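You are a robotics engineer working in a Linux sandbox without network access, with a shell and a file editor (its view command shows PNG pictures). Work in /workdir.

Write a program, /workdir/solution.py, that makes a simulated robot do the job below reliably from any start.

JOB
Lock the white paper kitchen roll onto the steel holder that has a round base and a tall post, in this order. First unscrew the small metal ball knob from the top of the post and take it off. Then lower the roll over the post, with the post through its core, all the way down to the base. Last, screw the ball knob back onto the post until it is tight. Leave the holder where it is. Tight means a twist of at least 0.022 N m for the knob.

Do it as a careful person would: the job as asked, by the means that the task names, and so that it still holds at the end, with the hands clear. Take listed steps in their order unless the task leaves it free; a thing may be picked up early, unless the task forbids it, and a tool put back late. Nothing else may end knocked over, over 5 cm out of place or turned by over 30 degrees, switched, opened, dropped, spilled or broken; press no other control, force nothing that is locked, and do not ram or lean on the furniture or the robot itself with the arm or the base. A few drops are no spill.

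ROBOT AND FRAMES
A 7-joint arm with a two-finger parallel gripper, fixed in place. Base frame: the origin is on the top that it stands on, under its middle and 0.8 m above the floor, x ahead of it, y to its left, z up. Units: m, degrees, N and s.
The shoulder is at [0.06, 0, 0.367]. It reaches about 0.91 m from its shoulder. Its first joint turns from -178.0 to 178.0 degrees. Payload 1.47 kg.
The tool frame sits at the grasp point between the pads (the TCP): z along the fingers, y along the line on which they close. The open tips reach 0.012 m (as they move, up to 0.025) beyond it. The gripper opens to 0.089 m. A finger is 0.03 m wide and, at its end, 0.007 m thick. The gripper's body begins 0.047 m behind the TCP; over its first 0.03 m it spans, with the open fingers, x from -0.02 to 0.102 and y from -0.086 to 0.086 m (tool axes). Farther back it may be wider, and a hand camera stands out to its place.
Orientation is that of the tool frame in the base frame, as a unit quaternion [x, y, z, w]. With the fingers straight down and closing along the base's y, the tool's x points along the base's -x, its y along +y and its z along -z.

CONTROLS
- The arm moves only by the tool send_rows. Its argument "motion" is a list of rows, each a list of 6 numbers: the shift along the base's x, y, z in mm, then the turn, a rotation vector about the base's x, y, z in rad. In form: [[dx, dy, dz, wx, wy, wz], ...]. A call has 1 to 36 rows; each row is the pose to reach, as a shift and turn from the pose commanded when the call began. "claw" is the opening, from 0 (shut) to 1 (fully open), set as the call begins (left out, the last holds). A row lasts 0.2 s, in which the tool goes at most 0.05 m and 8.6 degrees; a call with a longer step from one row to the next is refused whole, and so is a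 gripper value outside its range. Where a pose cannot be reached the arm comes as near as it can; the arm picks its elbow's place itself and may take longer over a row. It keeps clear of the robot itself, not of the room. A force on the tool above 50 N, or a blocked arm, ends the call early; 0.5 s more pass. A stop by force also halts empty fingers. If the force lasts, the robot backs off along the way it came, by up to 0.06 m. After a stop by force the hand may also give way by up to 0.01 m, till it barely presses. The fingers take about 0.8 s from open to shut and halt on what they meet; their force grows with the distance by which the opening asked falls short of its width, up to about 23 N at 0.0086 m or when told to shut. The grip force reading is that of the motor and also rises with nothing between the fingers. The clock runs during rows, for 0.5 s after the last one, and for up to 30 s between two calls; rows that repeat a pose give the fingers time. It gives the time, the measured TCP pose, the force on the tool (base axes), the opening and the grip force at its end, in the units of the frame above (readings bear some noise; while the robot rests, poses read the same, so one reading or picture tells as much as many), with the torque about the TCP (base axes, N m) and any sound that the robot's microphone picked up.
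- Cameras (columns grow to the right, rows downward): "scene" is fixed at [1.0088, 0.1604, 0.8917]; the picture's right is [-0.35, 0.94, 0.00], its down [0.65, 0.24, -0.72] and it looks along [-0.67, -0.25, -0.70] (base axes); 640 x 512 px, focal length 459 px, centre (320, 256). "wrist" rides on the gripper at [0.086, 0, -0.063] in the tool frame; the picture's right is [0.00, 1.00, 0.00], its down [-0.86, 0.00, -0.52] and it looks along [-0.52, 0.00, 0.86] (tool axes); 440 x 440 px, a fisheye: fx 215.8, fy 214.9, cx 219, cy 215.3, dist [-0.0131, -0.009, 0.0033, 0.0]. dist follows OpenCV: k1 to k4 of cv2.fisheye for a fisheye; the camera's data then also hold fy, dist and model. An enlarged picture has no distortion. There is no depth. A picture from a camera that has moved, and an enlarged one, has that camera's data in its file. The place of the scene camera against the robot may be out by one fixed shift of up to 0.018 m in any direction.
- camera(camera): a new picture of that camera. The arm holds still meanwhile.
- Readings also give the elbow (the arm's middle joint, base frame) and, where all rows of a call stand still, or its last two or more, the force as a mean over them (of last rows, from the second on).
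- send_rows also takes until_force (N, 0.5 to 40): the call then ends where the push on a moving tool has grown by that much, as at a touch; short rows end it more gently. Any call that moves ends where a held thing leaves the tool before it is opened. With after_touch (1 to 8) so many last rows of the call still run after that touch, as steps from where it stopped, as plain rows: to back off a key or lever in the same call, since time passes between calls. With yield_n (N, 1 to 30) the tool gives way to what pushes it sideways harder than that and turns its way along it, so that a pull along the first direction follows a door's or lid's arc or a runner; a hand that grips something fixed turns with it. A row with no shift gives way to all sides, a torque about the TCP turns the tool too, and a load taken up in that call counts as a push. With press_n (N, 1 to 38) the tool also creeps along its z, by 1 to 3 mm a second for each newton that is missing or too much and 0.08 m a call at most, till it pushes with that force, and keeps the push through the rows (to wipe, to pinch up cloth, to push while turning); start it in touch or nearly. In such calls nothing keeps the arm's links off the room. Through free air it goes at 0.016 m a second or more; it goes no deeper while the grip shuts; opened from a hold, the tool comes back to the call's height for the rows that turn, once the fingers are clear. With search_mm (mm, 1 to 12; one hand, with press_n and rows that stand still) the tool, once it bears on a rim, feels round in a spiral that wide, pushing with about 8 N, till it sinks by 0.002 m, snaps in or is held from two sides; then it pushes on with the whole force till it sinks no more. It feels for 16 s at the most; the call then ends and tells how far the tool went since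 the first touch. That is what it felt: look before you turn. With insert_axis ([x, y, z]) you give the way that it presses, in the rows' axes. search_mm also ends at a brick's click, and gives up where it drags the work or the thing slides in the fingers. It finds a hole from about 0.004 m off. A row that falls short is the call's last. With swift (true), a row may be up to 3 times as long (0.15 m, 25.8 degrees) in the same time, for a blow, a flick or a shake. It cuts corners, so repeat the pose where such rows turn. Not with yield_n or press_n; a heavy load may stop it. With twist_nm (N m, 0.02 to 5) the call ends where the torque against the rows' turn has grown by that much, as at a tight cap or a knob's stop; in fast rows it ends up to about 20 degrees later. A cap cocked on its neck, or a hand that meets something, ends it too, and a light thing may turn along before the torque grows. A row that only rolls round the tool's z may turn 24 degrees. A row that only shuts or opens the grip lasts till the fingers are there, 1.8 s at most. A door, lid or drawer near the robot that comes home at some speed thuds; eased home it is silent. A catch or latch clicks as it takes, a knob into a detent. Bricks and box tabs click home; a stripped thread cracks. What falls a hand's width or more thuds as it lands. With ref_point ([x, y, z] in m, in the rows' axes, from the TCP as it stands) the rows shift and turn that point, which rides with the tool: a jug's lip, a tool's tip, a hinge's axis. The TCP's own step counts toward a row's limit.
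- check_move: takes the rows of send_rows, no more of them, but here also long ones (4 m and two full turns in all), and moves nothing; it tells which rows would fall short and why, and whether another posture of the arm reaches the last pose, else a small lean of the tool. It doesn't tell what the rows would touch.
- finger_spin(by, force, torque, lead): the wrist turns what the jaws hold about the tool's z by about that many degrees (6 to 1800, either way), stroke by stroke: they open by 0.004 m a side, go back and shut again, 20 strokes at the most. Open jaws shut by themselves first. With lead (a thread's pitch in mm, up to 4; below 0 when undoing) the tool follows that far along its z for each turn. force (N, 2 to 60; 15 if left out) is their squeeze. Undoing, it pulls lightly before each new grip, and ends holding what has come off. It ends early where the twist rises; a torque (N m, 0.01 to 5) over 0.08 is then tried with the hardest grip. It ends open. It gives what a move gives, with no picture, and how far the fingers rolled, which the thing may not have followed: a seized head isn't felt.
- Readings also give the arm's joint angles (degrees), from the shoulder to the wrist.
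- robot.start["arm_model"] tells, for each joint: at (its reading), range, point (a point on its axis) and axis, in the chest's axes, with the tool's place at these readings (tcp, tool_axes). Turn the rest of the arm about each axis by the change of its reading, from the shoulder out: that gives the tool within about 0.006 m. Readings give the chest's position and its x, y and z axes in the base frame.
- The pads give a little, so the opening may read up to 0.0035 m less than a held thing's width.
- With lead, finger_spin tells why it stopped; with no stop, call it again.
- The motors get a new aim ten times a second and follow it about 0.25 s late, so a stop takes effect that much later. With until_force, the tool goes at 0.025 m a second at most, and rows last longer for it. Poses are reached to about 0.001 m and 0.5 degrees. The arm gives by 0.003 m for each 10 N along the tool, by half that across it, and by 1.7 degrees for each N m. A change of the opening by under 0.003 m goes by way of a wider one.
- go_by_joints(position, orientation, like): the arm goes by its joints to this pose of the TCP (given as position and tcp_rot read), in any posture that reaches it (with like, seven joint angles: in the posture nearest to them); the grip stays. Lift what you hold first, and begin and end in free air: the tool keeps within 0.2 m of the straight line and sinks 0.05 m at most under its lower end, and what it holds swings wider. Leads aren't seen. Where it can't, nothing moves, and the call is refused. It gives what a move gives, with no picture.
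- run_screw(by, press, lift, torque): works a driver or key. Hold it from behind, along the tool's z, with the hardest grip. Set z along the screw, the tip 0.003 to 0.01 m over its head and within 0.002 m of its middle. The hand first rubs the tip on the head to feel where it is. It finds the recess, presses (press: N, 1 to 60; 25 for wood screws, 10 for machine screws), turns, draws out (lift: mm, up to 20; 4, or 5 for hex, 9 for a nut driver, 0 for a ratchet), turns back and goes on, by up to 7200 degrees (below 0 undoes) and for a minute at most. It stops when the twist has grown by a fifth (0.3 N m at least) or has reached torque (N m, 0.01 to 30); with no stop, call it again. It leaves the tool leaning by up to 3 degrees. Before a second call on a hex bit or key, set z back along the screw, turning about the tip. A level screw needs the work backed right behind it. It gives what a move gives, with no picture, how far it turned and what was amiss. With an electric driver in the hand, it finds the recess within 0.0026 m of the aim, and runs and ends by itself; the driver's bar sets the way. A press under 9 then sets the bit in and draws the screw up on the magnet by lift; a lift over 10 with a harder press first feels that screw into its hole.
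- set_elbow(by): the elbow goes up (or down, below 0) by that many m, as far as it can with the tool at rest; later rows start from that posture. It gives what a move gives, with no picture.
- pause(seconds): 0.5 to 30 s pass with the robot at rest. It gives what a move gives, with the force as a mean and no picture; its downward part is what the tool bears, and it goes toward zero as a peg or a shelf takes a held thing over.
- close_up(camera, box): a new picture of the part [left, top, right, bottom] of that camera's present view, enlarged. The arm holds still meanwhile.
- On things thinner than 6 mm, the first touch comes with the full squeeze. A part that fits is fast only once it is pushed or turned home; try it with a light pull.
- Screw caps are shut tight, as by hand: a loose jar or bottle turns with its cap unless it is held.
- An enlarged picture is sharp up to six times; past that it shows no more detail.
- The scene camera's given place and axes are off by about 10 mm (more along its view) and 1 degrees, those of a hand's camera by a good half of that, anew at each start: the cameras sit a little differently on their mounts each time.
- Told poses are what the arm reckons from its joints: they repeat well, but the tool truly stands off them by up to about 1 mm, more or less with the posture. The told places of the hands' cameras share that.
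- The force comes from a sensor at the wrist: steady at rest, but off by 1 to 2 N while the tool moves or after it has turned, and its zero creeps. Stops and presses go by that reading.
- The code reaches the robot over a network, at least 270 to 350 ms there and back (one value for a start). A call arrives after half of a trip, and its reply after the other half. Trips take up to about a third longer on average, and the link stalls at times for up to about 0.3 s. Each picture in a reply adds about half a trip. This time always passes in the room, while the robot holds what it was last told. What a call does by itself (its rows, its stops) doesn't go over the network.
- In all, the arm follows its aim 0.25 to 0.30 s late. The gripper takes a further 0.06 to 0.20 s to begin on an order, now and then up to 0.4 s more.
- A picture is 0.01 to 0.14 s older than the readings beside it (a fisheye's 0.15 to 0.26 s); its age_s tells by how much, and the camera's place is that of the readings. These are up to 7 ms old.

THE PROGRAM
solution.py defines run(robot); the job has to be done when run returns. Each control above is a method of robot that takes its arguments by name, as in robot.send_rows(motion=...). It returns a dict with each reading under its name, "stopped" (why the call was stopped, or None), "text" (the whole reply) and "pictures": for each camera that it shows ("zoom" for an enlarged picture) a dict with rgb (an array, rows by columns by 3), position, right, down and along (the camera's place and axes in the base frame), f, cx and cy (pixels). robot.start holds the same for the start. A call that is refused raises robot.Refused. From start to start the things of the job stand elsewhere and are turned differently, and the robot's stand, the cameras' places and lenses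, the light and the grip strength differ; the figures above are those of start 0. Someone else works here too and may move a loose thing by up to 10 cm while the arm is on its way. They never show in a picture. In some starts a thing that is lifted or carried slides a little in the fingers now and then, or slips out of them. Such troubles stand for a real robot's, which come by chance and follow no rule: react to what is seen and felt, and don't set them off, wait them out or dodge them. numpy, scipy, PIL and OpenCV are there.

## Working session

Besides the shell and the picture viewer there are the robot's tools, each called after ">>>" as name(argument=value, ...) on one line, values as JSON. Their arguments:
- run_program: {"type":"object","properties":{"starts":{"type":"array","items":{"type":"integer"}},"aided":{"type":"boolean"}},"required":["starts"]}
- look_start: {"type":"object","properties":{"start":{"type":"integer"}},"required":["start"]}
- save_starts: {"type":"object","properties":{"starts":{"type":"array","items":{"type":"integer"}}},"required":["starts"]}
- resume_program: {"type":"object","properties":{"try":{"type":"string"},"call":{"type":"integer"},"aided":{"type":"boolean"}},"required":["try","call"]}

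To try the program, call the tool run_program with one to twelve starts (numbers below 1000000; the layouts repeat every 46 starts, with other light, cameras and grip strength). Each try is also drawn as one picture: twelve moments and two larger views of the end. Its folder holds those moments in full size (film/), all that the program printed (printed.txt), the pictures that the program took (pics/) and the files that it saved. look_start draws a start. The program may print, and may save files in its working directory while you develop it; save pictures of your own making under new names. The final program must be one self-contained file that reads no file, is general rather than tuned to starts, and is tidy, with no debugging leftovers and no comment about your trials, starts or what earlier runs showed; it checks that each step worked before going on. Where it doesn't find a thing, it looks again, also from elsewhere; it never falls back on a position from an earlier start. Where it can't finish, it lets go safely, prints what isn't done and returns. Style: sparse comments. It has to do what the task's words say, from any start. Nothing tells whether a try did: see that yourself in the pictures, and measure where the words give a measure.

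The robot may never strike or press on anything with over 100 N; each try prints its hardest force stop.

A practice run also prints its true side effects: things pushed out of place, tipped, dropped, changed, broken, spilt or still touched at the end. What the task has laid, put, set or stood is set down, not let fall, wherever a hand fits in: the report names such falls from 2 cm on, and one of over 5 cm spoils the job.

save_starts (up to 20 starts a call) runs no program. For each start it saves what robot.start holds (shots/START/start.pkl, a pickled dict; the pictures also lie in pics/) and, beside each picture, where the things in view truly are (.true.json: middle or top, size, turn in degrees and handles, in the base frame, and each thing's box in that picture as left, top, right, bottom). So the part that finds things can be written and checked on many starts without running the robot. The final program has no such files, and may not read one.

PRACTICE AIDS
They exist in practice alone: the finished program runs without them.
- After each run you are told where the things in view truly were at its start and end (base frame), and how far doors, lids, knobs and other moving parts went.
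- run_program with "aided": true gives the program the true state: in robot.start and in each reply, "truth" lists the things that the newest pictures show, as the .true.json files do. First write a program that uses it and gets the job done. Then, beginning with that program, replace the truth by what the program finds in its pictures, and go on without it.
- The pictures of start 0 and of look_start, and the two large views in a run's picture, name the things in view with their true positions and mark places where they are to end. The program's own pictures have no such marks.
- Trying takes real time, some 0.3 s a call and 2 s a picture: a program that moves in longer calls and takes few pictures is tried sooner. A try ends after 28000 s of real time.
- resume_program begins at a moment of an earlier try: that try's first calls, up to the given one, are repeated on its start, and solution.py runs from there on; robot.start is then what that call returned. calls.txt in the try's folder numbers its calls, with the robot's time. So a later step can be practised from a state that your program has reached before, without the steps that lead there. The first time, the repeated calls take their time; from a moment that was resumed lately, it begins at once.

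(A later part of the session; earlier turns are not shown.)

>>> run_program(starts=[0,4,5,6,11,14,15,16,17,26,31,34], aided=true)

```text
start 0: the program ran to its end; ended at 59 s after 33 calls; force stops 0; side effects: roll stand roll is still touched; picture: runs/011_start0/film.png
truly, at the start (base frame, m): kitchen roll stand middle [0.302, -0.07, 0.138], turned -73.0 degrees; kitchen roll middle [0.739, -0.04, 0.113], turned 85.0 degrees; knob middle [0.302, -0.07, 0.275], turned -73.0 degrees
truly, at the end (base frame, m): kitchen roll stand middle [0.302, -0.07, 0.138], turned -73.0 degrees; kitchen roll middle [0.299, -0.07, 0.413], turned -107.0 degrees; knob middle [0.302, -0.07, 0.275], turned -73.0 degrees
4, 0.113], 0), ('stand', [0.302, -0.07, 0.138], 0)]
cal t None [ 0.302  -0.0694  0.3304] J [-37.0, -47.9, 16.9, 153.3, 12.9, 73.9, 76.8] F [ 0.5  0.1 -1.8] op 0.0888 None None [(' roll', [0.739, -0.04, 0.113], 0), ('stand', [0.302, -0.07, 0.138], 0)]
cal t None [ 0.3024 -0.0697  0.3296] J [-13.5, -45.7, -2.3, 153.7, -1.4, 72.1, 1.8] F [ 0.4  0.2 -2.7] op 0.0888 None None [(' roll', [0.739, -0.04, 0.113], 0), ('stand', [0.302, -0.07, 0.138], 0)]
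cal t None [ 0.3018 -0.0705  0.3301] J [9.6, -49.5, -20.8, 153.4, -16.0, 74.6, -73.8] F [ 0.5  0.1 -2.7] op 0.0888 None None [(' roll', [0.739, -0.04, 0.113], 0), ('stand', [0.302, -0.07, 0.138], 0)]
roll high t None [ 0.6997 -0.0376  0.3483] J [10.5, 37.9, -23.3, 62.6, 14.2, 82.3, -97.3] F [ 0.3  0.  -2.2] op 0.066 None None [(' roll', [0.739, -0.04, 0.113], 0), ('stand', [0.302, -0.07, 0.138], 0)]
lean 0.0 g [ 0.70505857 -0.03800521  0.229     ]
roll hover t None [ 0.7048 -0.0373  0.2793] J [11.1, 39.4, -22.0, 71.6, 14.8, 71.6, -97.6] F [ 0.4  0.1 -2. ] op 0.066 None None [(' roll', [0.739, -0.04, 0.113], 0), ('stand', [0.302, -0.07, 0.138], 0)]
down t 37.9 [ 0.7051 -0.0385  0.2289] J [12.3, 42.3, -22.9, 75.6, 16.2, 65.4, -98.5] F [-0.2 -0.3  0. ] op 0.066 None None [(' roll', [0.739, -0.04, 0.113], 0), ('stand', [0.302, -0.07, 0.138], 0)]
shut t 40.6 [ 0.705  -0.0384  0.2293] J [12.3, 42.3, -22.9, 75.5, 16.2, 65.6, -98.5] F [ 0.07 -0.02  0.55] op 0.0304 None None [(' roll', [0.737, -0.04, 0.113], 0), ('stand', [0.302, -0.07, 0.138], 0)]
lift t 42.7 [ 0.7055 -0.0382  0.2495] J [12.0, 41.3, -22.9, 73.8, 15.6, 68.2, -98.1] F [ 0.  -0.2 -2. ] op 0.0304 None None [(' roll', [0.737, -0.04, 0.133], 0), ('stand', [0.302, -0.07, 0.138], 0)]
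lifted t None [ 0.6984 -0.0375  0.2601] J [12.2, 39.1, -22.8, 75.6, 15.5, 68.5, -98.7] F [-0.1 -0.2 -1.7] op 0.0304 None None [(' roll', [0.73, -0.038, 0.143], 1), ('stand', [0.302, -0.07, 0.138], 0)]
up t None [ 0.6388 -0.0344  0.5295] J [2.1, 40.0, -19.8, 25.4, 14.1, 115.6, -93.7] F [ 0.1 -0.2 -2.1] op 0.03 None None [(' roll', [0.671, -0.035, 0.412], 1), ('stand', [0.302, -0.07, 0.138], 0)]
over t None [ 0.3307 -0.0781  0.53  ] J [6.8, -35.0, -13.5, 113.1, -7.8, 101.0, 100.4] F [ 0.   0.1 -1.2] op 0.03 None None [(' roll', [0.299, -0.07, 0.413], 0), ('stand', [0.302, -0.07, 0.138], 0)]
scene t None [ 0.3307 -0.0781  0.53  ] J [6.8, -35.0, -13.5, 113.1, -7.8, 101.0, 100.4] F [ 0.   0.1 -1.2] op 0.03 None None [(' roll', [0.299, -0.07, 0.413], 0), ('stand', [0.302, -0.07, 0.138], 0)]

start 4: the program ran to its end; ended at 56 s after 33 calls; force stops 0; side effects: roll stand roll is still touched; picture: runs/011_start4/film.png
truly, at the start (base frame, m): kitchen roll stand middle [0.231, -0.045, 0.138], turned -121.0 degrees; kitchen roll middle [0.426, 0.015, 0.113], turned -141.0 degrees; knob middle [0.231, -0.045, 0.275], turned -121.0 degrees
truly, at the end (base frame, m): kitchen roll stand middle [0.231, -0.045, 0.138], turned -121.0 degrees; kitchen roll middle [0.229, -0.044, 0.412], turned 21.0 degrees; knob middle [0.231, -0.045, 0.275], turned -121.0 degrees
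'stand', [0.231, -0.045, 0.138], 0)]
cal t None [ 0.2305 -0.0452  0.3309] J [-25.9, -66.9, 7.9, 161.5, 6.9, 85.4, 81.2] F [-0.5 -0.1 -0.1] op 0.0888 None None [(' roll', [0.426, 0.015, 0.113], 0), ('stand', [0.231, -0.045, 0.138], 0)]
cal t None [ 0.2314 -0.0447  0.3293] J [2.3, -67.9, -11.7, 161.7, -10.7, 85.8, 13.6] F [-1.4 -0.3 -0.6] op 0.0888 None None [(' roll', [0.426, 0.015, 0.113], 0), ('stand', [0.231, -0.045, 0.138], 0)]
cal t None [ 0.2313 -0.0452  0.3305] J [30.8, -77.2, -28.0, 159.6, -27.2, 95.3, -54.0] F [-0.9  0.1 -0.4] op 0.0888 None None [(' roll', [0.426, 0.015, 0.113], 0), ('stand', [0.231, -0.045, 0.138], 0)]
roll high t None [0.386  0.0133 0.3495] J [54.8, -41.2, -41.9, 138.9, -27.0, 76.0, -64.5] F [-1.   0.1 -0.1] op 0.0659 None None [(' roll', [0.426, 0.015, 0.113], 0), ('stand', [0.231, -0.045, 0.138], 0)]
lean 0.0 g [0.39202812 0.01361737 0.229     ]
roll hover t None [0.3914 0.014  0.2788] J [55.9, -36.7, -49.2, 146.7, -30.5, 63.0, -64.3] F [-0.9  0.1 -0.4] op 0.0659 None None [(' roll', [0.426, 0.015, 0.113], 0), ('stand', [0.231, -0.045, 0.138], 0)]
down t 35.5 [0.3921 0.0131 0.229 ] J [57.4, -30.6, -55.3, 151.2, -32.0, 52.2, -65.1] F [0.  0.2 0.3] op 0.0659 None None [(' roll', [0.426, 0.015, 0.113], 0), ('stand', [0.231, -0.045, 0.138], 0)]
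shut t 38.0 [0.392  0.0131 0.2295] J [57.4, -30.7, -55.3, 151.1, -32.0, 52.3, -65.2] F [-0.19 -0.03  1.21] op 0.0307 None None [(' roll', [0.424, 0.014, 0.113], 0), ('stand', [0.231, -0.045, 0.138], 0)]
lift t 40.0 [0.3922 0.0135 0.2488] J [56.3, -33.0, -52.4, 149.4, -31.2, 56.6, -65.0] F [-0.3 -0.4 -1.2] op 0.0303 None None [(' roll', [0.424, 0.015, 0.132], 0), ('stand', [0.231, -0.045, 0.138], 0)]
lifted t None [0.392  0.0134 0.2601] J [56.2, -35.3, -51.5, 148.8, -31.7, 58.9, -64.3] F [ 0.2 -0.2 -1.4] op 0.0303 None None [(' roll', [0.425, 0.015, 0.143], 0), ('stand', [0.231, -0.045, 0.138], 0)]
up t None [0.3921 0.014  0.53  ] J [58.2, -33.7, -35.0, 106.2, -19.0, 101.6, -68.0] F [-0.3  0.  -1.5] op 0.0303 None None [(' roll', [0.425, 0.015, 0.413], 0), ('stand', [0.231, -0.045, 0.138], 0)]
over t None [ 0.26   -0.0526  0.5292] J [-8.1, -46.8, -3.0, 120.5, -2.3, 106.2, 94.2] F [ 0.1  0.2 -1.7] op 0.0303 None None [(' roll', [0.229, -0.044, 0.412], 0), ('stand', [0.231, -0.045, 0.138], 0)]
scene t None [ 0.26   -0.0526  0.5292] J [-8.1, -46.8, -3.0, 120.5, -2.3, 106.2, 94.2] F [ 0.1  0.2 -1.7] op 0.0303 None None [(' roll', [0.229, -0.044, 0.412], 0), ('stand', [0.231, -0.045, 0.138], 0)]

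start 5: the program ran to its end; ended at 59 s after 34 calls; force stops 0; side effects: roll stand roll is still touched; picture: runs/011_start5/film.png
truly, at the start (base frame, m): kitchen roll stand middle [0.326, -0.042, 0.138], turned 9.0 degrees; kitchen roll middle [0.83, 0.033, 0.113], turned 31.0 degrees; knob middle [0.326, -0.042, 0.275], turned 9.0 degrees
truly, at the end (base frame, m): kitchen roll stand middle [0.326, -0.042, 0.138], turned 9.0 degrees; kitchen roll middle [0.327, -0.043, 0.414], turned -160.0 degrees; knob middle [0.326, -0.042, 0.275], turned 9.0 degrees
truly, parts that move: tomato ketchup bottle flip lid turns from 0 (shut) to 150 (open) degrees: -0 at the start, -0 to -0 on the way, -0 at the end
033, 0.113], 0), ('stand', [0.326, -0.042, 0.138], 0)]
cal t None [ 0.3261 -0.0418  0.3303] J [-30.3, -43.8, 17.8, 151.2, 12.6, 71.6, 77.5] F [-1.9  1.8  1.9] op 0.0888 None None [(' roll', [0.83, 0.033, 0.113], 0), ('stand', [0.326, -0.042, 0.138], 0)]
cal t None [ 0.3261 -0.0418  0.3298] J [-8.0, -41.5, -0.8, 151.6, -0.5, 70.0, 0.8] F [-3.1  2.9  2.6] op 0.0888 None None [(' roll', [0.83, 0.033, 0.113], 0), ('stand', [0.326, -0.042, 0.138], 0)]
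cal t None [ 0.3256 -0.0423  0.3302] J [14.0, -44.2, -19.1, 151.2, -13.7, 71.9, -76.7] F [-2.2  2.2  2.3] op 0.0888 None None [(' roll', [0.83, 0.033, 0.113], 0), ('stand', [0.326, -0.042, 0.138], 0)]
roll high t None [0.7614 0.0294 0.3444] J [13.5, 40.1, -18.7, 62.3, 13.4, 67.3, -96.0] F [-1.8  2.   1.7] op 0.0659 None None [(' roll', [0.83, 0.033, 0.113], 0), ('stand', [0.326, -0.042, 0.138], 0)]
lean 11.999368107107289 g [0.79395427 0.0314507  0.22484198]
roll hover t None [0.783 0.031 0.273] J [12.0, 47.6, -16.7, 61.1, 14.1, 61.0, -96.6] F [-1.9  2.   1.7] op 0.0659 None None [(' roll', [0.83, 0.033, 0.113], 0), ('stand', [0.326, -0.042, 0.138], 0)]
down t 36.9 [0.7944 0.0317 0.2252] J [12.5, 53.3, -18.1, 59.5, 16.8, 57.4, -97.1] F [ 0.  -0.1 -0.1] op 0.0659 None None [(' roll', [0.83, 0.033, 0.113], 0), ('stand', [0.326, -0.042, 0.138], 0)]
shut t 40.0 [0.7934 0.0311 0.2265] J [12.2, 53.3, -17.9, 59.0, 16.7, 58.4, -97.1] F [-1.07 -0.09  2.02] op 0.0319 None None [(' roll', [0.836, 0.033, 0.116], 5), ('stand', [0.326, -0.042, 0.138], 0)]
lift t 42.0 [0.7903 0.0313 0.245 ] J [12.5, 50.8, -18.0, 60.6, 16.4, 58.6, -97.1] F [-0.1 -0.2 -1.7] op 0.03 None None [(' roll', [0.843, 0.034, 0.138], 11), ('stand', [0.326, -0.042, 0.138], 0)]
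lifted t None [0.6989 0.0275 0.2602] J [15.5, 38.3, -18.8, 75.9, 12.2, 67.8, -96.6] F [-0.3 -0.2 -1.4] op 0.0296 None None [(' roll', [0.728, 0.028, 0.144], 2), ('stand', [0.326, -0.042, 0.138], 0)]
up t None [0.6392 0.0244 0.5292] J [7.1, 40.6, -17.7, 24.0, 12.9, 116.2, -93.3] F [-0.3  0.2 -1.6] op 0.0296 None None [(' roll', [0.669, 0.026, 0.413], 1), ('stand', [0.326, -0.042, 0.138], 0)]
over t None [ 0.3556 -0.047   0.5301] J [6.5, -31.3, -9.7, 111.5, -5.3, 99.1, 96.4] F [ 0.1 -0.3 -1.5] op 0.0296 None None [(' roll', [0.327, -0.043, 0.414], 2), ('stand', [0.326, -0.042, 0.138], 0)]
scene t None [ 0.3556 -0.047   0.5301] J [6.5, -31.3, -9.7, 111.5, -5.3, 99.1, 96.4] F [ 0.1 -0.3 -1.5] op 0.0296 None None [(' roll', [0.327, -0.043, 0.414], 2), ('stand', [0.326, -0.042, 0.138], 0)]

start 6: the program ran to its end; ended at 58 s after 33 calls; force stops 0; side effects: none; picture: runs/011_start6/film.png
truly, at the start (base frame, m): kitchen roll stand middle [0.149, -0.18, 0.138], turned 63.0 degrees; kitchen roll middle [0.47, -0.444, 0.113], turned -126.0 degrees; knob middle [0.149, -0.18, 0.275], turned 63.0 degrees
truly, at the end (base frame, m): kitchen roll stand middle [0.149, -0.18, 0.138], turned 63.0 degrees; kitchen roll middle [0.471, -0.443, 0.113], turned -138.0 degrees; knob middle [0.149, -0.18, 0.275], turned 63.0 degrees
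.4, 80.8, 99.6] F [ 0.8 -0.6  0.9] op 0.0889 None None [(' roll', [0.47, -0.444, 0.113], 0), ('stand', [0.149, -0.18, 0.138], 0)]
cal t None [ 0.149  -0.1801  0.3303] J [-24.1, -68.1, -27.2, 158.0, -24.9, 87.9, 29.7] F [ 1.7 -2.6  2.5] op 0.0889 None None [(' roll', [0.47, -0.444, 0.113], 0), ('stand', [0.149, -0.18, 0.138], 0)]
cal t None [ 0.149  -0.18    0.3297] J [1.2, -83.6, -37.9, 155.5, -38.5, 102.5, -40.1] F [ 1.8 -3.2  2.6] op 0.0889 None None [(' roll', [0.47, -0.444, 0.113], 0), ('stand', [0.149, -0.18, 0.138], 0)]
roll high t None [ 0.443  -0.4143  0.3486] J [77.5, -50.0, -94.0, 87.0, -49.9, 89.2, -60.5] F [ 1.9 -2.7  2.7] op 0.0661 None None [(' roll', [0.47, -0.444, 0.113], 0), ('stand', [0.149, -0.18, 0.138], 0)]
lean 0.0 g [ 0.44693404 -0.41902078  0.229     ]
roll hover t None [ 0.4466 -0.4193  0.2793] J [77.0, -54.2, -98.3, 93.1, -54.3, 81.4, -57.9] F [ 1.8 -2.9  2.3] op 0.0661 None None [(' roll', [0.47, -0.444, 0.113], 0), ('stand', [0.149, -0.18, 0.138], 0)]
down t 35.7 [ 0.4472 -0.4187  0.2292] J [77.1, -58.2, -101.1, 96.6, -58.8, 77.0, -55.7] F [-0.1  0.   0. ] op 0.0661 None None [(' roll', [0.47, -0.444, 0.113], 0), ('stand', [0.149, -0.18, 0.138], 0)]
shut t 38.9 [ 0.447  -0.4195  0.2296] J [77.2, -58.2, -101.1, 96.3, -58.7, 77.2, -55.8] F [-0.11 -0.18  0.84] op 0.0315 None None [(' roll', [0.469, -0.443, 0.113], 0), ('stand', [0.149, -0.18, 0.138], 0)]
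lift t 40.8 [ 0.4473 -0.4191  0.2493] J [77.2, -56.9, -99.7, 95.1, -57.1, 79.2, -56.5] F [ 0.4  0.2 -1.9] op 0.0315 None None [(' roll', [0.469, -0.442, 0.132], 0), ('stand', [0.149, -0.18, 0.138], 0)]
lifted t None [ 0.4469 -0.4186  0.2598] J [76.9, -56.0, -98.8, 94.9, -56.6, 79.9, -56.6] F [ 0.2 -0.1 -2. ] op 0.0315 None None [(' roll', [0.469, -0.443, 0.143], 1), ('stand', [0.149, -0.18, 0.138], 0)]
up t None [ 0.4466 -0.4193  0.5304] J [107.6, -44.3, -102.3, 36.7, -51.4, 118.7, -73.7] F [ 0.2  0.  -0.2] op 0.0 stopped in row 11: the held thing left the tool; the commanded pose is now the measured one None [(' roll', [0.471, -0.443, 0.113], 0), ('stand', [0.149, -0.18, 0.138], 0)]
over t None [ 0.1619 -0.2065  0.53  ] J [-21.2, -47.8, -19.5, 117.6, -15.4, 107.9, 114.3] F [-1.2  2.1 -2.1] op 0.0 None None [(' roll', [0.471, -0.443, 0.113], 0), ('stand', [0.149, -0.18, 0.138], 0)]
scene t None [ 0.1619 -0.2065  0.53  ] J [-21.2, -47.8, -19.5, 117.6, -15.4, 107.9, 114.3] F [-1.2  2.1 -2.1] op 0.0 None None [(' roll', [0.471, -0.443, 0.113], 0), ('stand', [0.149, -0.18, 0.138], 0)]

start 11: the program ran to its end; ended at 61 s after 34 calls; force stops 0; side effects: roll stand roll is still touched; picture: runs/011_start11/film.png
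truly, at the start (base frame, m): kitchen roll stand middle [0.366, 0.008, 0.138], turned -15.0 degrees; kitchen roll middle [0.869, 0.049, 0.113], turned -66.0 degrees; knob middle [0.366, 0.008, 0.275], turned -15.0 degrees
truly, at the end (base frame, m): kitchen roll stand middle [0.366, 0.008, 0.138], turned -15.0 degrees; kitchen roll middle [0.366, 0.008, 0.413], turned 114.0 degrees
truly, parts that move: tomato ketchup bottle flip lid turns from 0 (shut) to 150 (open) degrees: -0 at the start, -0 to -0 on the way, -0 at the end
8 None None [(' roll', [0.869, 0.049, 0.113], 0), ('stand', [0.366, 0.008, 0.138], 0)]
cal t None [0.3663 0.0081 0.3309] J [-53.1, -47.8, 43.6, 144.1, 31.9, 76.8, 59.9] F [0.5 0.1 0.1] op 0.0888 None None [(' roll', [0.869, 0.049, 0.113], 0), ('stand', [0.366, 0.008, 0.138], 0)]
cal t None [0.3662 0.008  0.3293] J [-32.1, -37.7, 28.5, 145.7, 18.1, 69.5, -16.6] F [ 0.8 -0.3  0.4] op 0.0888 None None [(' roll', [0.869, 0.049, 0.113], 0), ('stand', [0.366, 0.008, 0.138], 0)]
cal t None [0.3657 0.008  0.3298] J [-11.9, -33.8, 11.6, 146.3, 7.0, 67.0, -96.7] F [ 0.4 -0.3  0.4] op 0.0888 None None [(' roll', [0.869, 0.049, 0.113], 0), ('stand', [0.366, 0.008, 0.138], 0)]
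roll high t None [0.7798 0.0438 0.3373] J [-4.6, 36.6, 12.0, 71.6, -9.2, 52.4, -85.2] F [ 0.7 -0.1 -0.1] op 0.066 None None [(' roll', [0.869, 0.049, 0.113], 0), ('stand', [0.366, 0.008, 0.138], 0)]
lean 20.55021372028211 g [0.83155832 0.04673249 0.22197944]
roll hover t None [0.8145 0.0457 0.2691] J [-3.0, 47.8, 10.9, 64.1, -10.8, 48.3, -84.8] F [0.4 0.3 0.2] op 0.066 None None [(' roll', [0.869, 0.049, 0.113], 0), ('stand', [0.366, 0.008, 0.138], 0)]
down t 38.0 [0.8312 0.0466 0.2217] J [-2.5, 55.6, 10.8, 58.2, -11.0, 46.6, -85.6] F [-0.1 -0.4  0.2] op 0.066 None None [(' roll', [0.869, 0.049, 0.113], 0), ('stand', [0.366, 0.008, 0.138], 0)]
shut t 41.2 [0.8309 0.0466 0.2229] J [-2.5, 55.7, 10.7, 57.6, -10.9, 47.3, -85.6] F [-0.74 -0.48  2.11] op 0.0384 None None [(' roll', [0.874, 0.049, 0.114], 4), ('stand', [0.366, 0.008, 0.138], 0)]
lift t 43.1 [0.8247 0.046  0.2394] J [-2.9, 52.7, 11.0, 60.3, -10.9, 47.6, -85.6] F [ 0.  -0.1 -1.4] op 0.0316 None None [(' roll', [0.893, 0.051, 0.14], 19), ('stand', [0.366, 0.008, 0.138], 0)]
lifted t None [0.6983 0.0389 0.2612] J [-5.3, 37.2, 12.5, 76.5, -8.2, 66.9, -85.5] F [ 0.3 -0.1 -1.7] op 0.0316 None None [(' roll', [0.73, 0.041, 0.144], 1), ('stand', [0.366, 0.008, 0.138], 0)]
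up t None [0.6385 0.0349 0.5291] J [0.0, 39.7, 12.3, 25.2, -8.8, 115.4, -87.7] F [ 0.1  0.4 -1.4] op 0.0312 None None [(' roll', [0.669, 0.037, 0.412], 1), ('stand', [0.366, 0.008, 0.138], 0)]
over t None [0.3962 0.0085 0.5302] J [-11.0, -24.1, 8.8, 106.3, 3.4, 97.5, 85.9] F [ 0.4 -0.1 -1.4] op 0.0312 None None [(' roll', [0.366, 0.008, 0.413], 1), ('stand', [0.366, 0.008, 0.138], 0)]
scene t None [0.3962 0.0085 0.5302] J [-11.0, -24.1, 8.8, 106.3, 3.4, 97.5, 85.9] F [ 0.4 -0.1 -1.4] op 0.0312 None None [(' roll', [0.366, 0.008, 0.413], 1), ('stand', [0.366, 0.008, 0.138], 0)]

start 14: the program ran to its end; ended at 65 s after 35 calls; force stops 0; side effects: roll stand roll on the floor; roll stand roll was dropped, not set down; picture: runs/011_start14/film.png
truly, at the start (base frame, m): kitchen roll stand middle [0.001, -0.29, 0.138], turned 114.0 degrees; kitchen roll middle [0.083, 0.348, 0.113], turned 66.0 degrees; knob middle [0.001, -0.29, 0.275], turned 114.0 degrees
truly, at the end (base frame, m): kitchen roll stand middle [0.001, -0.29, 0.138], turned 114.0 degrees; kitchen roll middle [0.409, 0.014, -0.749], turned -54.0 degrees; knob middle [0.001, -0.29, 0.275], turned 114.0 degrees
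truly, parts that move: tomato ketchup bottle flip lid turns from 0 (shut) to 150 (open) degrees: -0 at the start, -0 to -0 on the way, -0 at the end
348, 0.113], 0), ('stand', [0.001, -0.29, 0.138], 0)]
cal t None [ 2.000e-04 -2.902e-01  3.300e-01] J [-32.4, -63.5, -50.1, 144.0, -43.2, 88.4, 42.5] F [-0.3  0.   0. ] op 0.0888 None None [(' roll', [0.083, 0.348, 0.113], 0), ('stand', [0.001, -0.29, 0.138], 0)]
cal t None [ 0.0016 -0.2898  0.3297] J [-16.7, -80.9, -51.8, 142.0, -53.5, 104.4, -35.4] F [ 0.  -0.3  0.5] op 0.0888 None None [(' roll', [0.083, 0.348, 0.113], 0), ('stand', [0.001, -0.29, 0.138], 0)]
roll high t None [0.0806 0.3071 0.3493] J [109.4, -35.4, -19.2, 143.0, -11.6, 71.2, -78.9] F [ 0.   0.4 -0.2] op 0.066 None None [(' roll', [0.083, 0.348, 0.113], 0), ('stand', [0.001, -0.29, 0.138], 0)]
lean 0.0 g [0.0807487  0.31407462 0.229     ]
roll hover t None [0.081  0.3146 0.2793] J [108.5, -29.5, -21.2, 150.9, -12.2, 57.4, -79.7] F [-0.2  0.3 -0.1] op 0.066 None None [(' roll', [0.083, 0.348, 0.113], 0), ('stand', [0.001, -0.29, 0.138], 0)]
down t 38.5 [0.0807 0.3136 0.2284] J [108.1, -23.7, -22.6, 156.0, -12.2, 46.7, -80.4] F [ 0.2 -0.2 -0.2] op 0.066 None None [(' roll', [0.083, 0.348, 0.113], 0), ('stand', [0.001, -0.29, 0.138], 0)]
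shut t 41.0 [0.0803 0.3141 0.2294] J [108.1, -23.8, -22.5, 155.9, -12.2, 46.8, -80.5] F [-0.32 -0.13  0.92] op 0.0316 None None [(' roll', [0.082, 0.346, 0.113], 0), ('stand', [0.001, -0.29, 0.138], 0)]
lift t 43.1 [0.0807 0.3141 0.2486] J [109.2, -26.5, -23.0, 154.1, -12.9, 51.2, -79.6] F [ 0.2 -0.1 -1.8] op 0.0316 None None [(' roll', [0.083, 0.346, 0.132], 0), ('stand', [0.001, -0.29, 0.138], 0)]
lifted t None [0.0805 0.314  0.2602] J [109.0, -27.9, -22.4, 153.0, -12.7, 53.7, -79.5] F [ 0.2  0.2 -1.6] op 0.0316 None None [(' roll', [0.083, 0.346, 0.143], 0), ('stand', [0.001, -0.29, 0.138], 0)]
up t None [0.0809 0.3146 0.5299] J [110.8, -29.1, -16.1, 109.1, -7.8, 98.9, -80.8] F [-0.2  0.  -1.6] op 0.0312 None None [(' roll', [0.083, 0.347, 0.413], 0), ('stand', [0.001, -0.29, 0.138], 0)]
over t None [ 0.0107 -0.3218  0.5306] J [-23.7, -44.0, -41.0, 105.4, -28.4, 108.3, 120.1] F [-0.3 -0.2  0.2] op 0.0 stopped in row 8: the held thing left the tool; the commanded pose is now the measured one None [(' roll', [0.456, -0.074, -0.749], 90), ('stand', [0.001, -0.29, 0.138], 0)]
scene t None [ 0.0107 -0.3218  0.5306] J [-23.7, -44.0, -41.0, 105.4, -28.4, 108.3, 120.1] F [-0.3 -0.2  0.2] op 0.0 stopped in row 8: the held thing left the tool; the commanded pose is now the measured one None [(' roll', [0.42, 0.0, -0.749], 90), ('stand', [0.001, -0.29, 0.138], 0)]

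start 15: the program ran to its end; ended at 59 s after 34 calls; force stops 0; side effects: roll stand roll is still touched; picture: runs/011_start15/film.png
truly, at the start (base frame, m): kitchen roll stand middle [0.227, -0.012, 0.138], turned -123.0 degrees; kitchen roll middle [0.729, 0.01, 0.113], turned 81.0 degrees; knob middle [0.227, -0.012, 0.275], turned -123.0 degrees
truly, at the end (base frame, m): kitchen roll stand middle [0.227, -0.012, 0.138], turned -123.0 degrees; kitchen roll middle [0.225, -0.01, 0.404], turned -96.0 degrees
'stand', [0.227, -0.012, 0.138], 0)]
cal t None [ 0.2267 -0.013   0.3302] J [-13.7, -69.8, 5.9, 162.6, 5.8, 87.0, 82.2] F [ 0.5  1.2 -0.4] op 0.0888 None None [(' roll', [0.729, 0.01, 0.113], 0), ('stand', [0.227, -0.012, 0.138], 0)]
cal t None [ 0.2271 -0.0116  0.3297] J [15.1, -71.0, -12.5, 162.4, -11.8, 88.3, 15.7] F [ 0.9  2.1 -0.4] op 0.0888 None None [(' roll', [0.729, 0.01, 0.113], 0), ('stand', [0.227, -0.012, 0.138], 0)]
cal t None [ 0.2271 -0.0118  0.3302] J [44.5, -81.4, -28.0, 160.4, -28.1, 98.6, -50.6] F [ 0.3  1.6 -0.6] op 0.0888 None None [(' roll', [0.729, 0.01, 0.113], 0), ('stand', [0.227, -0.012, 0.138], 0)]
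roll high t None [0.6892 0.0093 0.3482] J [146.0, -47.6, -116.8, 66.1, -41.2, 88.4, -70.1] F [0.4 1.5 0.2] op 0.0659 None None [(' roll', [0.729, 0.01, 0.113], 0), ('stand', [0.227, -0.012, 0.138], 0)]
lean 0.0 g [0.69500388 0.00948668 0.229     ]
roll hover t None [0.6947 0.0089 0.2794] J [144.5, -50.6, -119.5, 73.3, -43.1, 79.6, -68.4] F [0.5 1.2 0. ] op 0.0659 None None [(' roll', [0.729, 0.01, 0.113], 0), ('stand', [0.227, -0.012, 0.138], 0)]
down t 38.4 [0.6952 0.0098 0.2288] J [143.6, -53.7, -120.7, 77.8, -46.5, 73.9, -66.6] F [-0.3  0.2 -0.4] op 0.0659 None None [(' roll', [0.729, 0.01, 0.113], 0), ('stand', [0.227, -0.012, 0.138], 0)]
shut t 40.9 [0.6951 0.0094 0.2292] J [143.7, -53.6, -120.7, 77.7, -46.5, 74.0, -66.6] F [ 0.01 -0.14  0.05] op 0.0314 None None [(' roll', [0.728, 0.01, 0.113], 0), ('stand', [0.227, -0.012, 0.138], 0)]
lift t 42.8 [0.6953 0.0097 0.2491] J [143.8, -52.6, -119.7, 76.2, -45.7, 76.4, -67.2] F [-0.1  0.3 -1.8] op 0.0311 None None [(' roll', [0.727, 0.01, 0.132], 0), ('stand', [0.227, -0.012, 0.138], 0)]
lifted t None [0.6945 0.0097 0.2598] J [143.3, -52.1, -118.9, 75.6, -44.8, 77.3, -67.2] F [-0.4  0.4 -2.4] op 0.0311 None None [(' roll', [0.727, 0.012, 0.143], 1), ('stand', [0.227, -0.012, 0.138], 0)]
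up t None [0.6406 0.0081 0.526 ] J [168.9, -45.8, -121.7, 21.8, -44.9, 120.6, -80.3] F [-0.1  0.2 -2. ] op 0.0311 None None [(' roll', [0.673, 0.01, 0.408], 0), ('stand', [0.227, -0.012, 0.138], 0)]
over t None [ 0.2571 -0.0139  0.5305] J [30.2, -51.5, -14.1, 120.4, -11.6, 109.6, 111.1] F [ 0.  -0.1 -2. ] op 0.0292 None None [(' roll', [0.225, -0.01, 0.404], 0), ('stand', [0.227, -0.012, 0.138], 0)]
scene t None [ 0.2571 -0.0139  0.5305] J [30.2, -51.5, -14.1, 120.4, -11.6, 109.6, 111.1] F [ 0.  -0.1 -2. ] op 0.0292 None None [(' roll', [0.225, -0.01, 0.404], 0), ('stand', [0.227, -0.012, 0.138], 0)]

start 16: the program ran to its end; ended at 66 s after 35 calls; force stops 0; side effects: roll stand roll is still touched; picture: runs/011_start16/film.png
truly, at the start (base frame, m): kitchen roll stand middle [0.096, -0.301, 0.138], turned 11.0 degrees; kitchen roll middle [0.003, 0.372, 0.113], turned -89.0 degrees
truly, at the end (base frame, m): kitchen roll stand middle [0.096, -0.301, 0.138], turned 11.0 degrees; kitchen roll middle [0.096, -0.299, 0.412], turned -91.0 degrees; knob middle [0.096, -0.301, 0.275], turned 11.0 degrees
truly, parts that move: tomato ketchup bottle flip lid turns from 0 (shut) to 150 (open) degrees: -0 at the start, -0 to -0 on the way, -0 at the end
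03, 0.372, 0.113], 0), ('stand', [0.096, -0.301, 0.138], 0)]
cal t None [ 0.0962 -0.3011  0.3299] J [-56.5, -36.5, -22.8, 146.2, -14.2, 68.7, 103.2] F [0.  0.  0.6] op 0.0888 None None [(' roll', [0.003, 0.372, 0.113], 0), ('stand', [0.096, -0.301, 0.138], 0)]
cal t None [ 0.0958 -0.3009  0.3297] J [-35.1, -44.8, -39.4, 145.2, -27.4, 74.2, 25.8] F [ 0.  -0.2  0.2] op 0.0888 None None [(' roll', [0.003, 0.372, 0.113], 0), ('stand', [0.096, -0.301, 0.138], 0)]
cal t None [ 0.0963 -0.3009  0.3303] J [-15.0, -60.2, -50.4, 143.1, -41.8, 86.1, -49.4] F [-0.4  0.1  0.2] op 0.0888 None None [(' roll', [0.003, 0.372, 0.113], 0), ('stand', [0.096, -0.301, 0.138], 0)]
roll high t None [0.0095 0.3323 0.3494] J [92.3, -26.9, 5.5, 138.7, 2.6, 68.5, -92.4] F [-0.3  0.   0.2] op 0.066 None None [(' roll', [0.003, 0.372, 0.113], 0), ('stand', [0.096, -0.301, 0.138], 0)]
lean 0.0 g [0.00813805 0.33839047 0.229     ]
roll hover t None [0.0085 0.3383 0.2784] J [91.9, -21.9, 6.5, 146.9, 3.0, 54.6, -92.5] F [-0.6 -0.2  0.1] op 0.066 None None [(' roll', [0.003, 0.372, 0.113], 0), ('stand', [0.096, -0.301, 0.138], 0)]
down t 39.1 [0.0081 0.3385 0.2296] J [91.5, -16.4, 7.3, 151.2, 3.0, 44.9, -92.3] F [0.6 0.4 0.2] op 0.066 None None [(' roll', [0.003, 0.372, 0.113], 0), ('stand', [0.096, -0.301, 0.138], 0)]
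shut t 41.9 [0.0081 0.3386 0.23  ] J [91.5, -16.4, 7.3, 151.1, 2.9, 45.1, -92.2] F [0.49 0.51 1.11] op 0.0307 None None [(' roll', [0.004, 0.371, 0.113], 0), ('stand', [0.096, -0.301, 0.138], 0)]
lift t 43.8 [0.0079 0.3381 0.2489] J [91.4, -18.6, 7.3, 149.3, 3.1, 49.3, -92.4] F [ 0.1  0.1 -1. ] op 0.0307 None None [(' roll', [0.004, 0.37, 0.131], 0), ('stand', [0.096, -0.301, 0.138], 0)]
lifted t None [0.008  0.3394 0.2605] J [91.3, -19.6, 7.2, 148.1, 3.1, 51.5, -92.5] F [ 0.5  0.6 -1.2] op 0.0307 None None [(' roll', [0.004, 0.371, 0.143], 0), ('stand', [0.096, -0.301, 0.138], 0)]
up t None [0.0083 0.338  0.5295] J [90.8, -22.9, 5.6, 105.7, 2.2, 97.0, -92.4] F [ 0.1  0.5 -1.4] op 0.0305 None None [(' roll', [0.004, 0.37, 0.412], 0), ('stand', [0.096, -0.301, 0.138], 0)]
over t None [ 0.0997 -0.3308  0.5304] J [-24.4, -34.6, -36.6, 105.8, -20.3, 102.3, 112.8] F [ 0.   0.5 -1.6] op 0.0305 None None [(' roll', [0.096, -0.299, 0.412], 0), ('stand', [0.096, -0.301, 0.138], 0)]
scene t None [ 0.0997 -0.3308  0.5304] J [-24.4, -34.6, -36.6, 105.8, -20.3, 102.3, 112.8] F [ 0.   0.5 -1.6] op 0.0305 None None [(' roll', [0.096, -0.299, 0.412], 0), ('stand', [0.096, -0.301, 0.138], 0)]

start 17: the program ran to its end; ended at 60 s after 34 calls; force stops 0; side effects: roll stand roll is still touched; picture: runs/011_start17/film.png
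truly, at the start (base frame, m): kitchen roll stand middle [0.286, -0.005, 0.138], turned 79.0 degrees; kitchen roll middle [0.834, 0.093, 0.113], turned -139.0 degrees; knob middle [0.286, -0.005, 0.275], turned 79.0 degrees
truly, at the end (base frame, m): kitchen roll stand middle [0.286, -0.005, 0.138], turned 79.0 degrees; kitchen roll middle [0.286, -0.005, 0.413], turned 31.0 degrees; knob middle [0.286, -0.005, 0.275], turned 79.0 degrees
truly, parts that move: tomato ketchup bottle flip lid turns from 0 (shut) to 150 (open) degrees: -0 at the start, -0 to -0 on the way, -0 at the end
and', [0.286, -0.005, 0.138], 0)]
cal t None [ 0.2859 -0.0047  0.3296] J [-10.1, -53.1, 6.9, 157.0, 5.7, 76.0, 84.0] F [ 0.1  0.1 -2.2] op 0.0888 None None [(' roll', [0.834, 0.093, 0.113], 0), ('stand', [0.286, -0.005, 0.138], 0)]
cal t None [ 0.2859 -0.005   0.3303] J [14.3, -53.7, -12.1, 156.6, -9.9, 76.9, 10.9] F [ 0.2  0.4 -3.4] op 0.0888 None None [(' roll', [0.834, 0.093, 0.113], 0), ('stand', [0.286, -0.005, 0.138], 0)]
cal t None [ 0.2857 -0.0055  0.3301] J [39.0, -61.6, -29.7, 155.3, -25.7, 83.5, -61.7] F [ 0.2  0.3 -2.2] op 0.0888 None None [(' roll', [0.834, 0.093, 0.113], 0), ('stand', [0.286, -0.005, 0.138], 0)]
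roll high t None [0.7618 0.0849 0.3432] J [32.9, 46.3, -46.6, 62.9, 35.6, 69.3, -105.6] F [ 0.   0.1 -2.2] op 0.0661 None None [(' roll', [0.834, 0.093, 0.113], 0), ('stand', [0.286, -0.005, 0.138], 0)]
lean 13.92720392601465 g [0.79785353 0.08865327 0.22418622]
roll hover t None [0.7856 0.0868 0.2722] J [29.3, 53.6, -42.3, 60.5, 37.5, 63.4, -105.9] F [ 0.3  0.3 -2.7] op 0.0661 None None [(' roll', [0.834, 0.093, 0.113], 0), ('stand', [0.286, -0.005, 0.138], 0)]
down t 37.9 [0.7981 0.089  0.2245] J [28.0, 59.5, -41.6, 58.0, 40.4, 60.5, -106.4] F [ 0.  -0.3  0.3] op 0.0661 None None [(' roll', [0.834, 0.093, 0.113], 0), ('stand', [0.286, -0.005, 0.138], 0)]
shut t 40.5 [0.797  0.0893 0.227 ] J [27.7, 59.4, -41.4, 57.4, 40.2, 61.3, -106.3] F [-0.97  0.15  2.56] op 0.0328 None None [(' roll', [0.843, 0.094, 0.117], 6), ('stand', [0.286, -0.005, 0.138], 0)]
lift t 42.6 [0.7934 0.0879 0.244 ] J [28.2, 57.2, -41.7, 58.7, 39.4, 62.1, -106.3] F [ 0.2  0.1 -1.1] op 0.03 None None [(' roll', [0.85, 0.094, 0.138], 13), ('stand', [0.286, -0.005, 0.138], 0)]
lifted t None [0.6948 0.0765 0.2603] J [36.8, 45.6, -46.3, 75.1, 32.8, 72.5, -106.8] F [ 0.1  0.3 -1.1] op 0.03 None None [(' roll', [0.726, 0.08, 0.144], 1), ('stand', [0.286, -0.005, 0.138], 0)]
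up t None [0.6352 0.0693 0.5299] J [15.2, 44.0, -40.7, 20.2, 31.2, 119.3, -96.8] F [ 0.2 -0.1 -1.4] op 0.0297 None None [(' roll', [0.666, 0.072, 0.413], 1), ('stand', [0.286, -0.005, 0.138], 0)]
over t None [ 0.3167 -0.0057  0.5299] J [27.6, -40.4, -15.4, 115.8, -10.3, 103.3, 104.7] F [ 0.2  0.1 -1.1] op 0.0297 None None [(' roll', [0.286, -0.005, 0.413], 1), ('stand', [0.286, -0.005, 0.138], 0)]
scene t None [ 0.3167 -0.0057  0.5299] J [27.6, -40.4, -15.4, 115.8, -10.3, 103.3, 104.7] F [ 0.2  0.1 -1.1] op 0.0297 None None [(' roll', [0.286, -0.005, 0.413], 1), ('stand', [0.286, -0.005, 0.138], 0)]

start 26: the program crashed; ended at 33 s after 30 calls; force stops 0; side effects: none; picture: runs/011_start26/film.png
truly, at the start (base frame, m): kitchen roll stand middle [0.009, 0.622, 0.138], turned -110.0 degrees; kitchen roll middle [0.059, 0.284, 0.113], turned -161.0 degrees
truly, at the end (base frame, m): kitchen roll stand middle [0.009, 0.622, 0.138], turned -110.0 degrees; kitchen roll middle [0.059, 0.284, 0.113], turned -161.0 degrees; knob middle [0.009, 0.622, 0.275], turned -110.0 degrees
d', [0.009, 0.622, 0.138], 0)]
cal t None [-0.1535  0.5344  0.4376] J [-34.4, -78.3, 48.7, 65.7, 96.3, 132.3, -50.6] F [-0.6  0.  -0.5] op 0.0888 None None [(' roll', [0.059, 0.284, 0.113], 0), ('stand', [0.009, 0.622, 0.138], 0)]
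roll high t None [0.0463 0.2811 0.3587] J [-38.3, -115.2, 26.5, 133.3, 59.3, 151.8, -168.7] F [-0.2  0.2 -0.3] op 0.066 None None [(' roll', [0.059, 0.284, 0.113], 0), ('stand', [0.009, 0.622, 0.138], 0)]
lean 0.0 g [0.05911963 0.25000021 0.229     ]
roll hover t None [0.0477 0.2804 0.3568] J [-38.2, -115.5, 26.8, 133.5, 59.3, 151.6, -168.8] F [-0.1  0.   0.1] op 0.066 None None [(' roll', [0.059, 0.284, 0.113], 0), ('stand', [0.009, 0.622, 0.138], 0)]
down t 20.6 [0.0476 0.2804 0.3569] J [-38.3, -115.5, 26.8, 133.5, 59.3, 151.6, -168.8] F [0.  0.1 0. ] op 0.066 None None [(' roll', [0.059, 0.284, 0.113], 0), ('stand', [0.009, 0.622, 0.138], 0)]
shut t 23.5 [0.0476 0.2804 0.3568] J [-38.2, -115.5, 26.8, 133.5, 59.3, 151.6, -168.8] F [ 0.08  0.03 -0.08] op 0.0 None None [(' roll', [0.059, 0.284, 0.113], 0), ('stand', [0.009, 0.622, 0.138], 0)]
lift t 25.5 [0.0474 0.2801 0.3769] J [-38.0, -111.3, 26.2, 130.6, 57.0, 150.5, -169.2] F [0.  0.5 0. ] op 0.0 None None [(' roll', [0.059, 0.284, 0.113], 0), ('stand', [0.009, 0.622, 0.138], 0)]
lifted t None [0.0491 0.2754 0.3594] J [-39.2, -115.5, 25.8, 133.6, 57.8, 152.1, -171.7] F [-0.1  0.   0.3] op 0.0 None None [(' roll', [0.059, 0.284, 0.113], 0), ('stand', [0.009, 0.622, 0.138], 0)]
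up t None [0.0515 0.2712 0.3848] J [-40.8, -110.5, 24.4, 130.0, 54.0, 151.7, -175.5] F [-0.4  0.3 -0.4] op 0.0 None None [(' roll', [0.059, 0.284, 0.113], 0), ('stand', [0.009, 0.622, 0.138], 0)]
Traceback (most recent call last):
  File "solution.py", line 43, in run
    q=arm.place(arm.polar(H)[0],arm.polar(H)[1]+0.03,0.53); arm.arc(q,arm.hand(q,90)); look('over',(arm.p+[0,0,-0.2],60))
                                                            ~~~~~~~^^^^^^^^^^^^^^^^^^
  File "<string>", line 318, in arc
  File "<string>", line 290, in send
Refused: row 1 steps farther than a row can; nothing moved

start 31: the program ran to its end; ended at 58 s after 34 calls; force stops 0; side effects: roll stand roll is still touched; picture: runs/011_start31/film.png
truly, at the start (base frame, m): kitchen roll stand middle [0.537, 0.032, 0.138], turned -109.0 degrees; kitchen roll middle [0.847, -0.055, 0.113], turned 151.0 degrees; knob middle [0.537, 0.032, 0.275], turned -109.0 degrees
truly, at the end (base frame, m): kitchen roll stand middle [0.537, 0.032, 0.138], turned -109.0 degrees; kitchen roll middle [0.535, 0.031, 0.408], turned -24.0 degrees; knob middle [0.537, 0.032, 0.275], turned -109.0 degrees
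truly, parts that move: tomato ketchup bottle flip lid turns from 0 (shut) to 150 (open) degrees: -0 at the start, -0 to -0 on the way, -0 at the end
ne None [(' roll', [0.847, -0.055, 0.113], 0), ('stand', [0.537, 0.032, 0.138], 0)]
cal t None [0.5368 0.0323 0.3303] J [14.5, 1.7, -10.8, 114.4, 0.4, 64.0, 89.8] F [0.3 0.5 0.3] op 0.0887 None None [(' roll', [0.847, -0.055, 0.113], 0), ('stand', [0.537, 0.032, 0.138], 0)]
cal t None [0.5374 0.0319 0.3296] J [12.6, 1.7, -8.9, 114.6, 0.5, 63.8, -0.2] F [0.2 1.3 0.5] op 0.0887 None None [(' roll', [0.847, -0.055, 0.113], 0), ('stand', [0.537, 0.032, 0.138], 0)]
cal t None [0.5366 0.0322 0.3304] J [10.8, 1.2, -7.2, 115.0, 0.5, 63.4, -90.6] F [0.2 0.9 0.3] op 0.0887 None None [(' roll', [0.847, -0.055, 0.113], 0), ('stand', [0.537, 0.032, 0.138], 0)]
roll high t None [ 0.7693 -0.0503  0.3418] J [3.6, 38.3, -12.0, 66.0, 8.5, 61.0, -93.9] F [0.3 1.1 0.2] op 0.0661 None None [(' roll', [0.847, -0.055, 0.113], 0), ('stand', [0.537, 0.032, 0.138], 0)]
lean 15.871247886708847 g [ 0.81035464 -0.05243869  0.22353047]
roll hover t None [ 0.7964 -0.0517  0.2711] J [2.2, 46.6, -10.4, 63.9, 9.4, 53.9, -94.7] F [0.1 1.2 0.2] op 0.0661 None None [(' roll', [0.847, -0.055, 0.113], 0), ('stand', [0.537, 0.032, 0.138], 0)]
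down t 36.2 [ 0.8106 -0.0521  0.2236] J [1.3, 53.6, -9.6, 59.2, 9.5, 52.0, -94.1] F [ 0.  -0.1 -0.1] op 0.0661 None None [(' roll', [0.847, -0.055, 0.113], 0), ('stand', [0.537, 0.032, 0.138], 0)]
shut t 38.7 [ 0.81   -0.0516  0.2254] J [1.2, 53.9, -9.5, 58.3, 9.5, 53.1, -93.6] F [-0.74  0.03  2.22] op 0.0325 None None [(' roll', [0.86, -0.055, 0.118], 9), ('stand', [0.537, 0.032, 0.138], 0)]
lift t 41.1 [ 0.8047 -0.0521  0.2429] J [1.5, 50.7, -9.6, 61.2, 9.1, 52.8, -94.0] F [ 0.3 -0.2 -1.4] op 0.0299 None None [(' roll', [0.864, -0.056, 0.14], 14), ('stand', [0.537, 0.032, 0.138], 0)]
lifted t None [ 0.6991 -0.0437  0.2597] J [4.4, 37.9, -12.2, 75.5, 8.2, 67.6, -94.2] F [ 0.3  0.  -1.6] op 0.0299 None None [(' roll', [0.728, -0.045, 0.144], 2), ('stand', [0.537, 0.032, 0.138], 0)]
up t None [ 0.6376 -0.0406  0.5294] J [-1.9, 41.7, -9.4, 21.4, 7.2, 117.3, -91.7] F [ 0.  -0.3 -1.3] op 0.0299 None None [(' roll', [0.667, -0.042, 0.414], 1), ('stand', [0.537, 0.032, 0.138], 0)]
over t None [0.5673 0.0336 0.5296] J [19.2, 11.6, -18.8, 69.5, 3.7, 99.6, 87.3] F [ 0.1 -0.3 -1.4] op 0.0293 None None [(' roll', [0.535, 0.031, 0.408], 0), ('stand', [0.537, 0.032, 0.138], 0)]
scene t None [0.5673 0.0336 0.5296] J [19.2, 11.6, -18.8, 69.5, 3.7, 99.6, 87.3] F [ 0.1 -0.3 -1.4] op 0.0293 None None [(' roll', [0.535, 0.031, 0.408], 0), ('stand', [0.537, 0.032, 0.138], 0)]

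start 34: the program ran to its end; ended at 65 s after 34 calls; force stops 0; side effects: roll stand roll is still touched; picture: runs/011_start34/film.png
truly, at the start (base frame, m): kitchen roll stand middle [-0.011, 0.424, 0.138], turned -42.0 degrees; kitchen roll middle [0.083, -0.215, 0.113], turned 109.0 degrees; knob middle [-0.011, 0.424, 0.275], turned -42.0 degrees
truly, at the end (base frame, m): kitchen roll stand middle [-0.011, 0.424, 0.138], turned -42.0 degrees; kitchen roll middle [-0.01, 0.422, 0.413], turned 113.0 degrees; knob middle [-0.011, 0.424, 0.275], turned -42.0 degrees
truly, parts that move: tomato ketchup bottle flip lid turns from 0 (shut) to 150 (open) degrees: -0 at the start, -0 to -0 on the way, -0 at the end
24, 0.138], 0)]
cal t None [-0.011  0.424  0.33 ] J [49.3, -11.2, 47.4, 124.4, 9.2, 63.6, 82.5] F [ 0.3  0.6 -0.1] op 0.0889 None None [(' roll', [0.083, -0.215, 0.113], 0), ('stand', [-0.011, 0.424, 0.138], 0)]
cal t None [-0.0107  0.4242  0.3301] J [58.5, -9.9, 38.8, 124.8, 7.1, 63.0, -5.7] F [ 0.3  0.4 -0.1] op 0.0889 None None [(' roll', [0.083, -0.215, 0.113], 0), ('stand', [-0.011, 0.424, 0.138], 0)]
cal t None [-0.011   0.424   0.3296] J [65.9, -9.0, 32.1, 124.8, 5.3, 62.8, -94.2] F [-0.2 -0.4  0.1] op 0.0889 None None [(' roll', [0.083, -0.215, 0.113], 0), ('stand', [-0.011, 0.424, 0.138], 0)]
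roll high t None [ 0.0792 -0.175   0.3494] J [-37.2, -76.2, -26.1, 156.5, -25.5, 97.4, -53.3] F [0.4 0.3 0.1] op 0.0661 None None [(' roll', [0.083, -0.215, 0.113], 0), ('stand', [-0.011, 0.424, 0.138], 0)]
lean 0.0 g [ 0.07940228 -0.18119088  0.229     ]
roll hover t None [ 0.0792 -0.1809  0.2784] J [-40.2, -78.7, -35.0, 167.4, -34.2, 89.1, -53.3] F [ 0.4  0.  -0.2] op 0.0661 None None [(' roll', [0.083, -0.215, 0.113], 0), ('stand', [-0.011, 0.424, 0.138], 0)]
down t 40.4 [ 0.0795 -0.1819  0.2291] J [-44.3, -77.4, -42.8, 174.2, -42.0, 81.7, -54.1] F [-0.1  0.5  0. ] op 0.0661 None None [(' roll', [0.083, -0.215, 0.113], 0), ('stand', [-0.011, 0.424, 0.138], 0)]
shut t 43.0 [ 0.0793 -0.1819  0.2295] J [-44.3, -77.6, -42.8, 174.1, -42.0, 81.9, -54.6] F [-0.2   0.39  0.49] op 0.0315 None None [(' roll', [0.083, -0.214, 0.113], 0), ('stand', [-0.011, 0.424, 0.138], 0)]
lift t 44.8 [ 0.0796 -0.1817  0.2496] J [-42.6, -78.2, -39.3, 171.4, -38.3, 85.0, -54.3] F [ 0.2  0.4 -1.4] op 0.0315 None None [(' roll', [0.083, -0.214, 0.133], 0), ('stand', [-0.011, 0.424, 0.138], 0)]
lifted t None [ 0.0796 -0.1814  0.2595] J [-42.2, -78.7, -37.4, 170.4, -36.7, 86.3, -53.8] F [ 0.2  0.2 -1.4] op 0.0315 None None [(' roll', [0.083, -0.214, 0.143], 0), ('stand', [-0.011, 0.424, 0.138], 0)]
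up t None [ 0.0788 -0.181   0.5299] J [-31.0, -58.1, -18.4, 120.6, -17.3, 115.0, -54.8] F [ 0.2  0.2 -1.1] op 0.0312 None None [(' roll', [0.083, -0.213, 0.414], 0), ('stand', [-0.011, 0.424, 0.138], 0)]
over t None [-0.0154  0.4536  0.5297] J [42.3, -0.4, 56.9, 83.7, 0.2, 96.3, 89.3] F [ 0.   0.3 -1.5] op 0.0312 None None [(' roll', [-0.01, 0.422, 0.413], 0), ('stand', [-0.011, 0.424, 0.138], 0)]
scene t None [-0.0154  0.4536  0.5297] J [42.3, -0.4, 56.9, 83.7, 0.2, 96.3, 89.3] F [ 0.   0.3 -1.5] op 0.0312 None None [(' roll', [-0.01, 0.422, 0.413], 0), ('stand', [-0.011, 0.424, 0.138], 0)]
```

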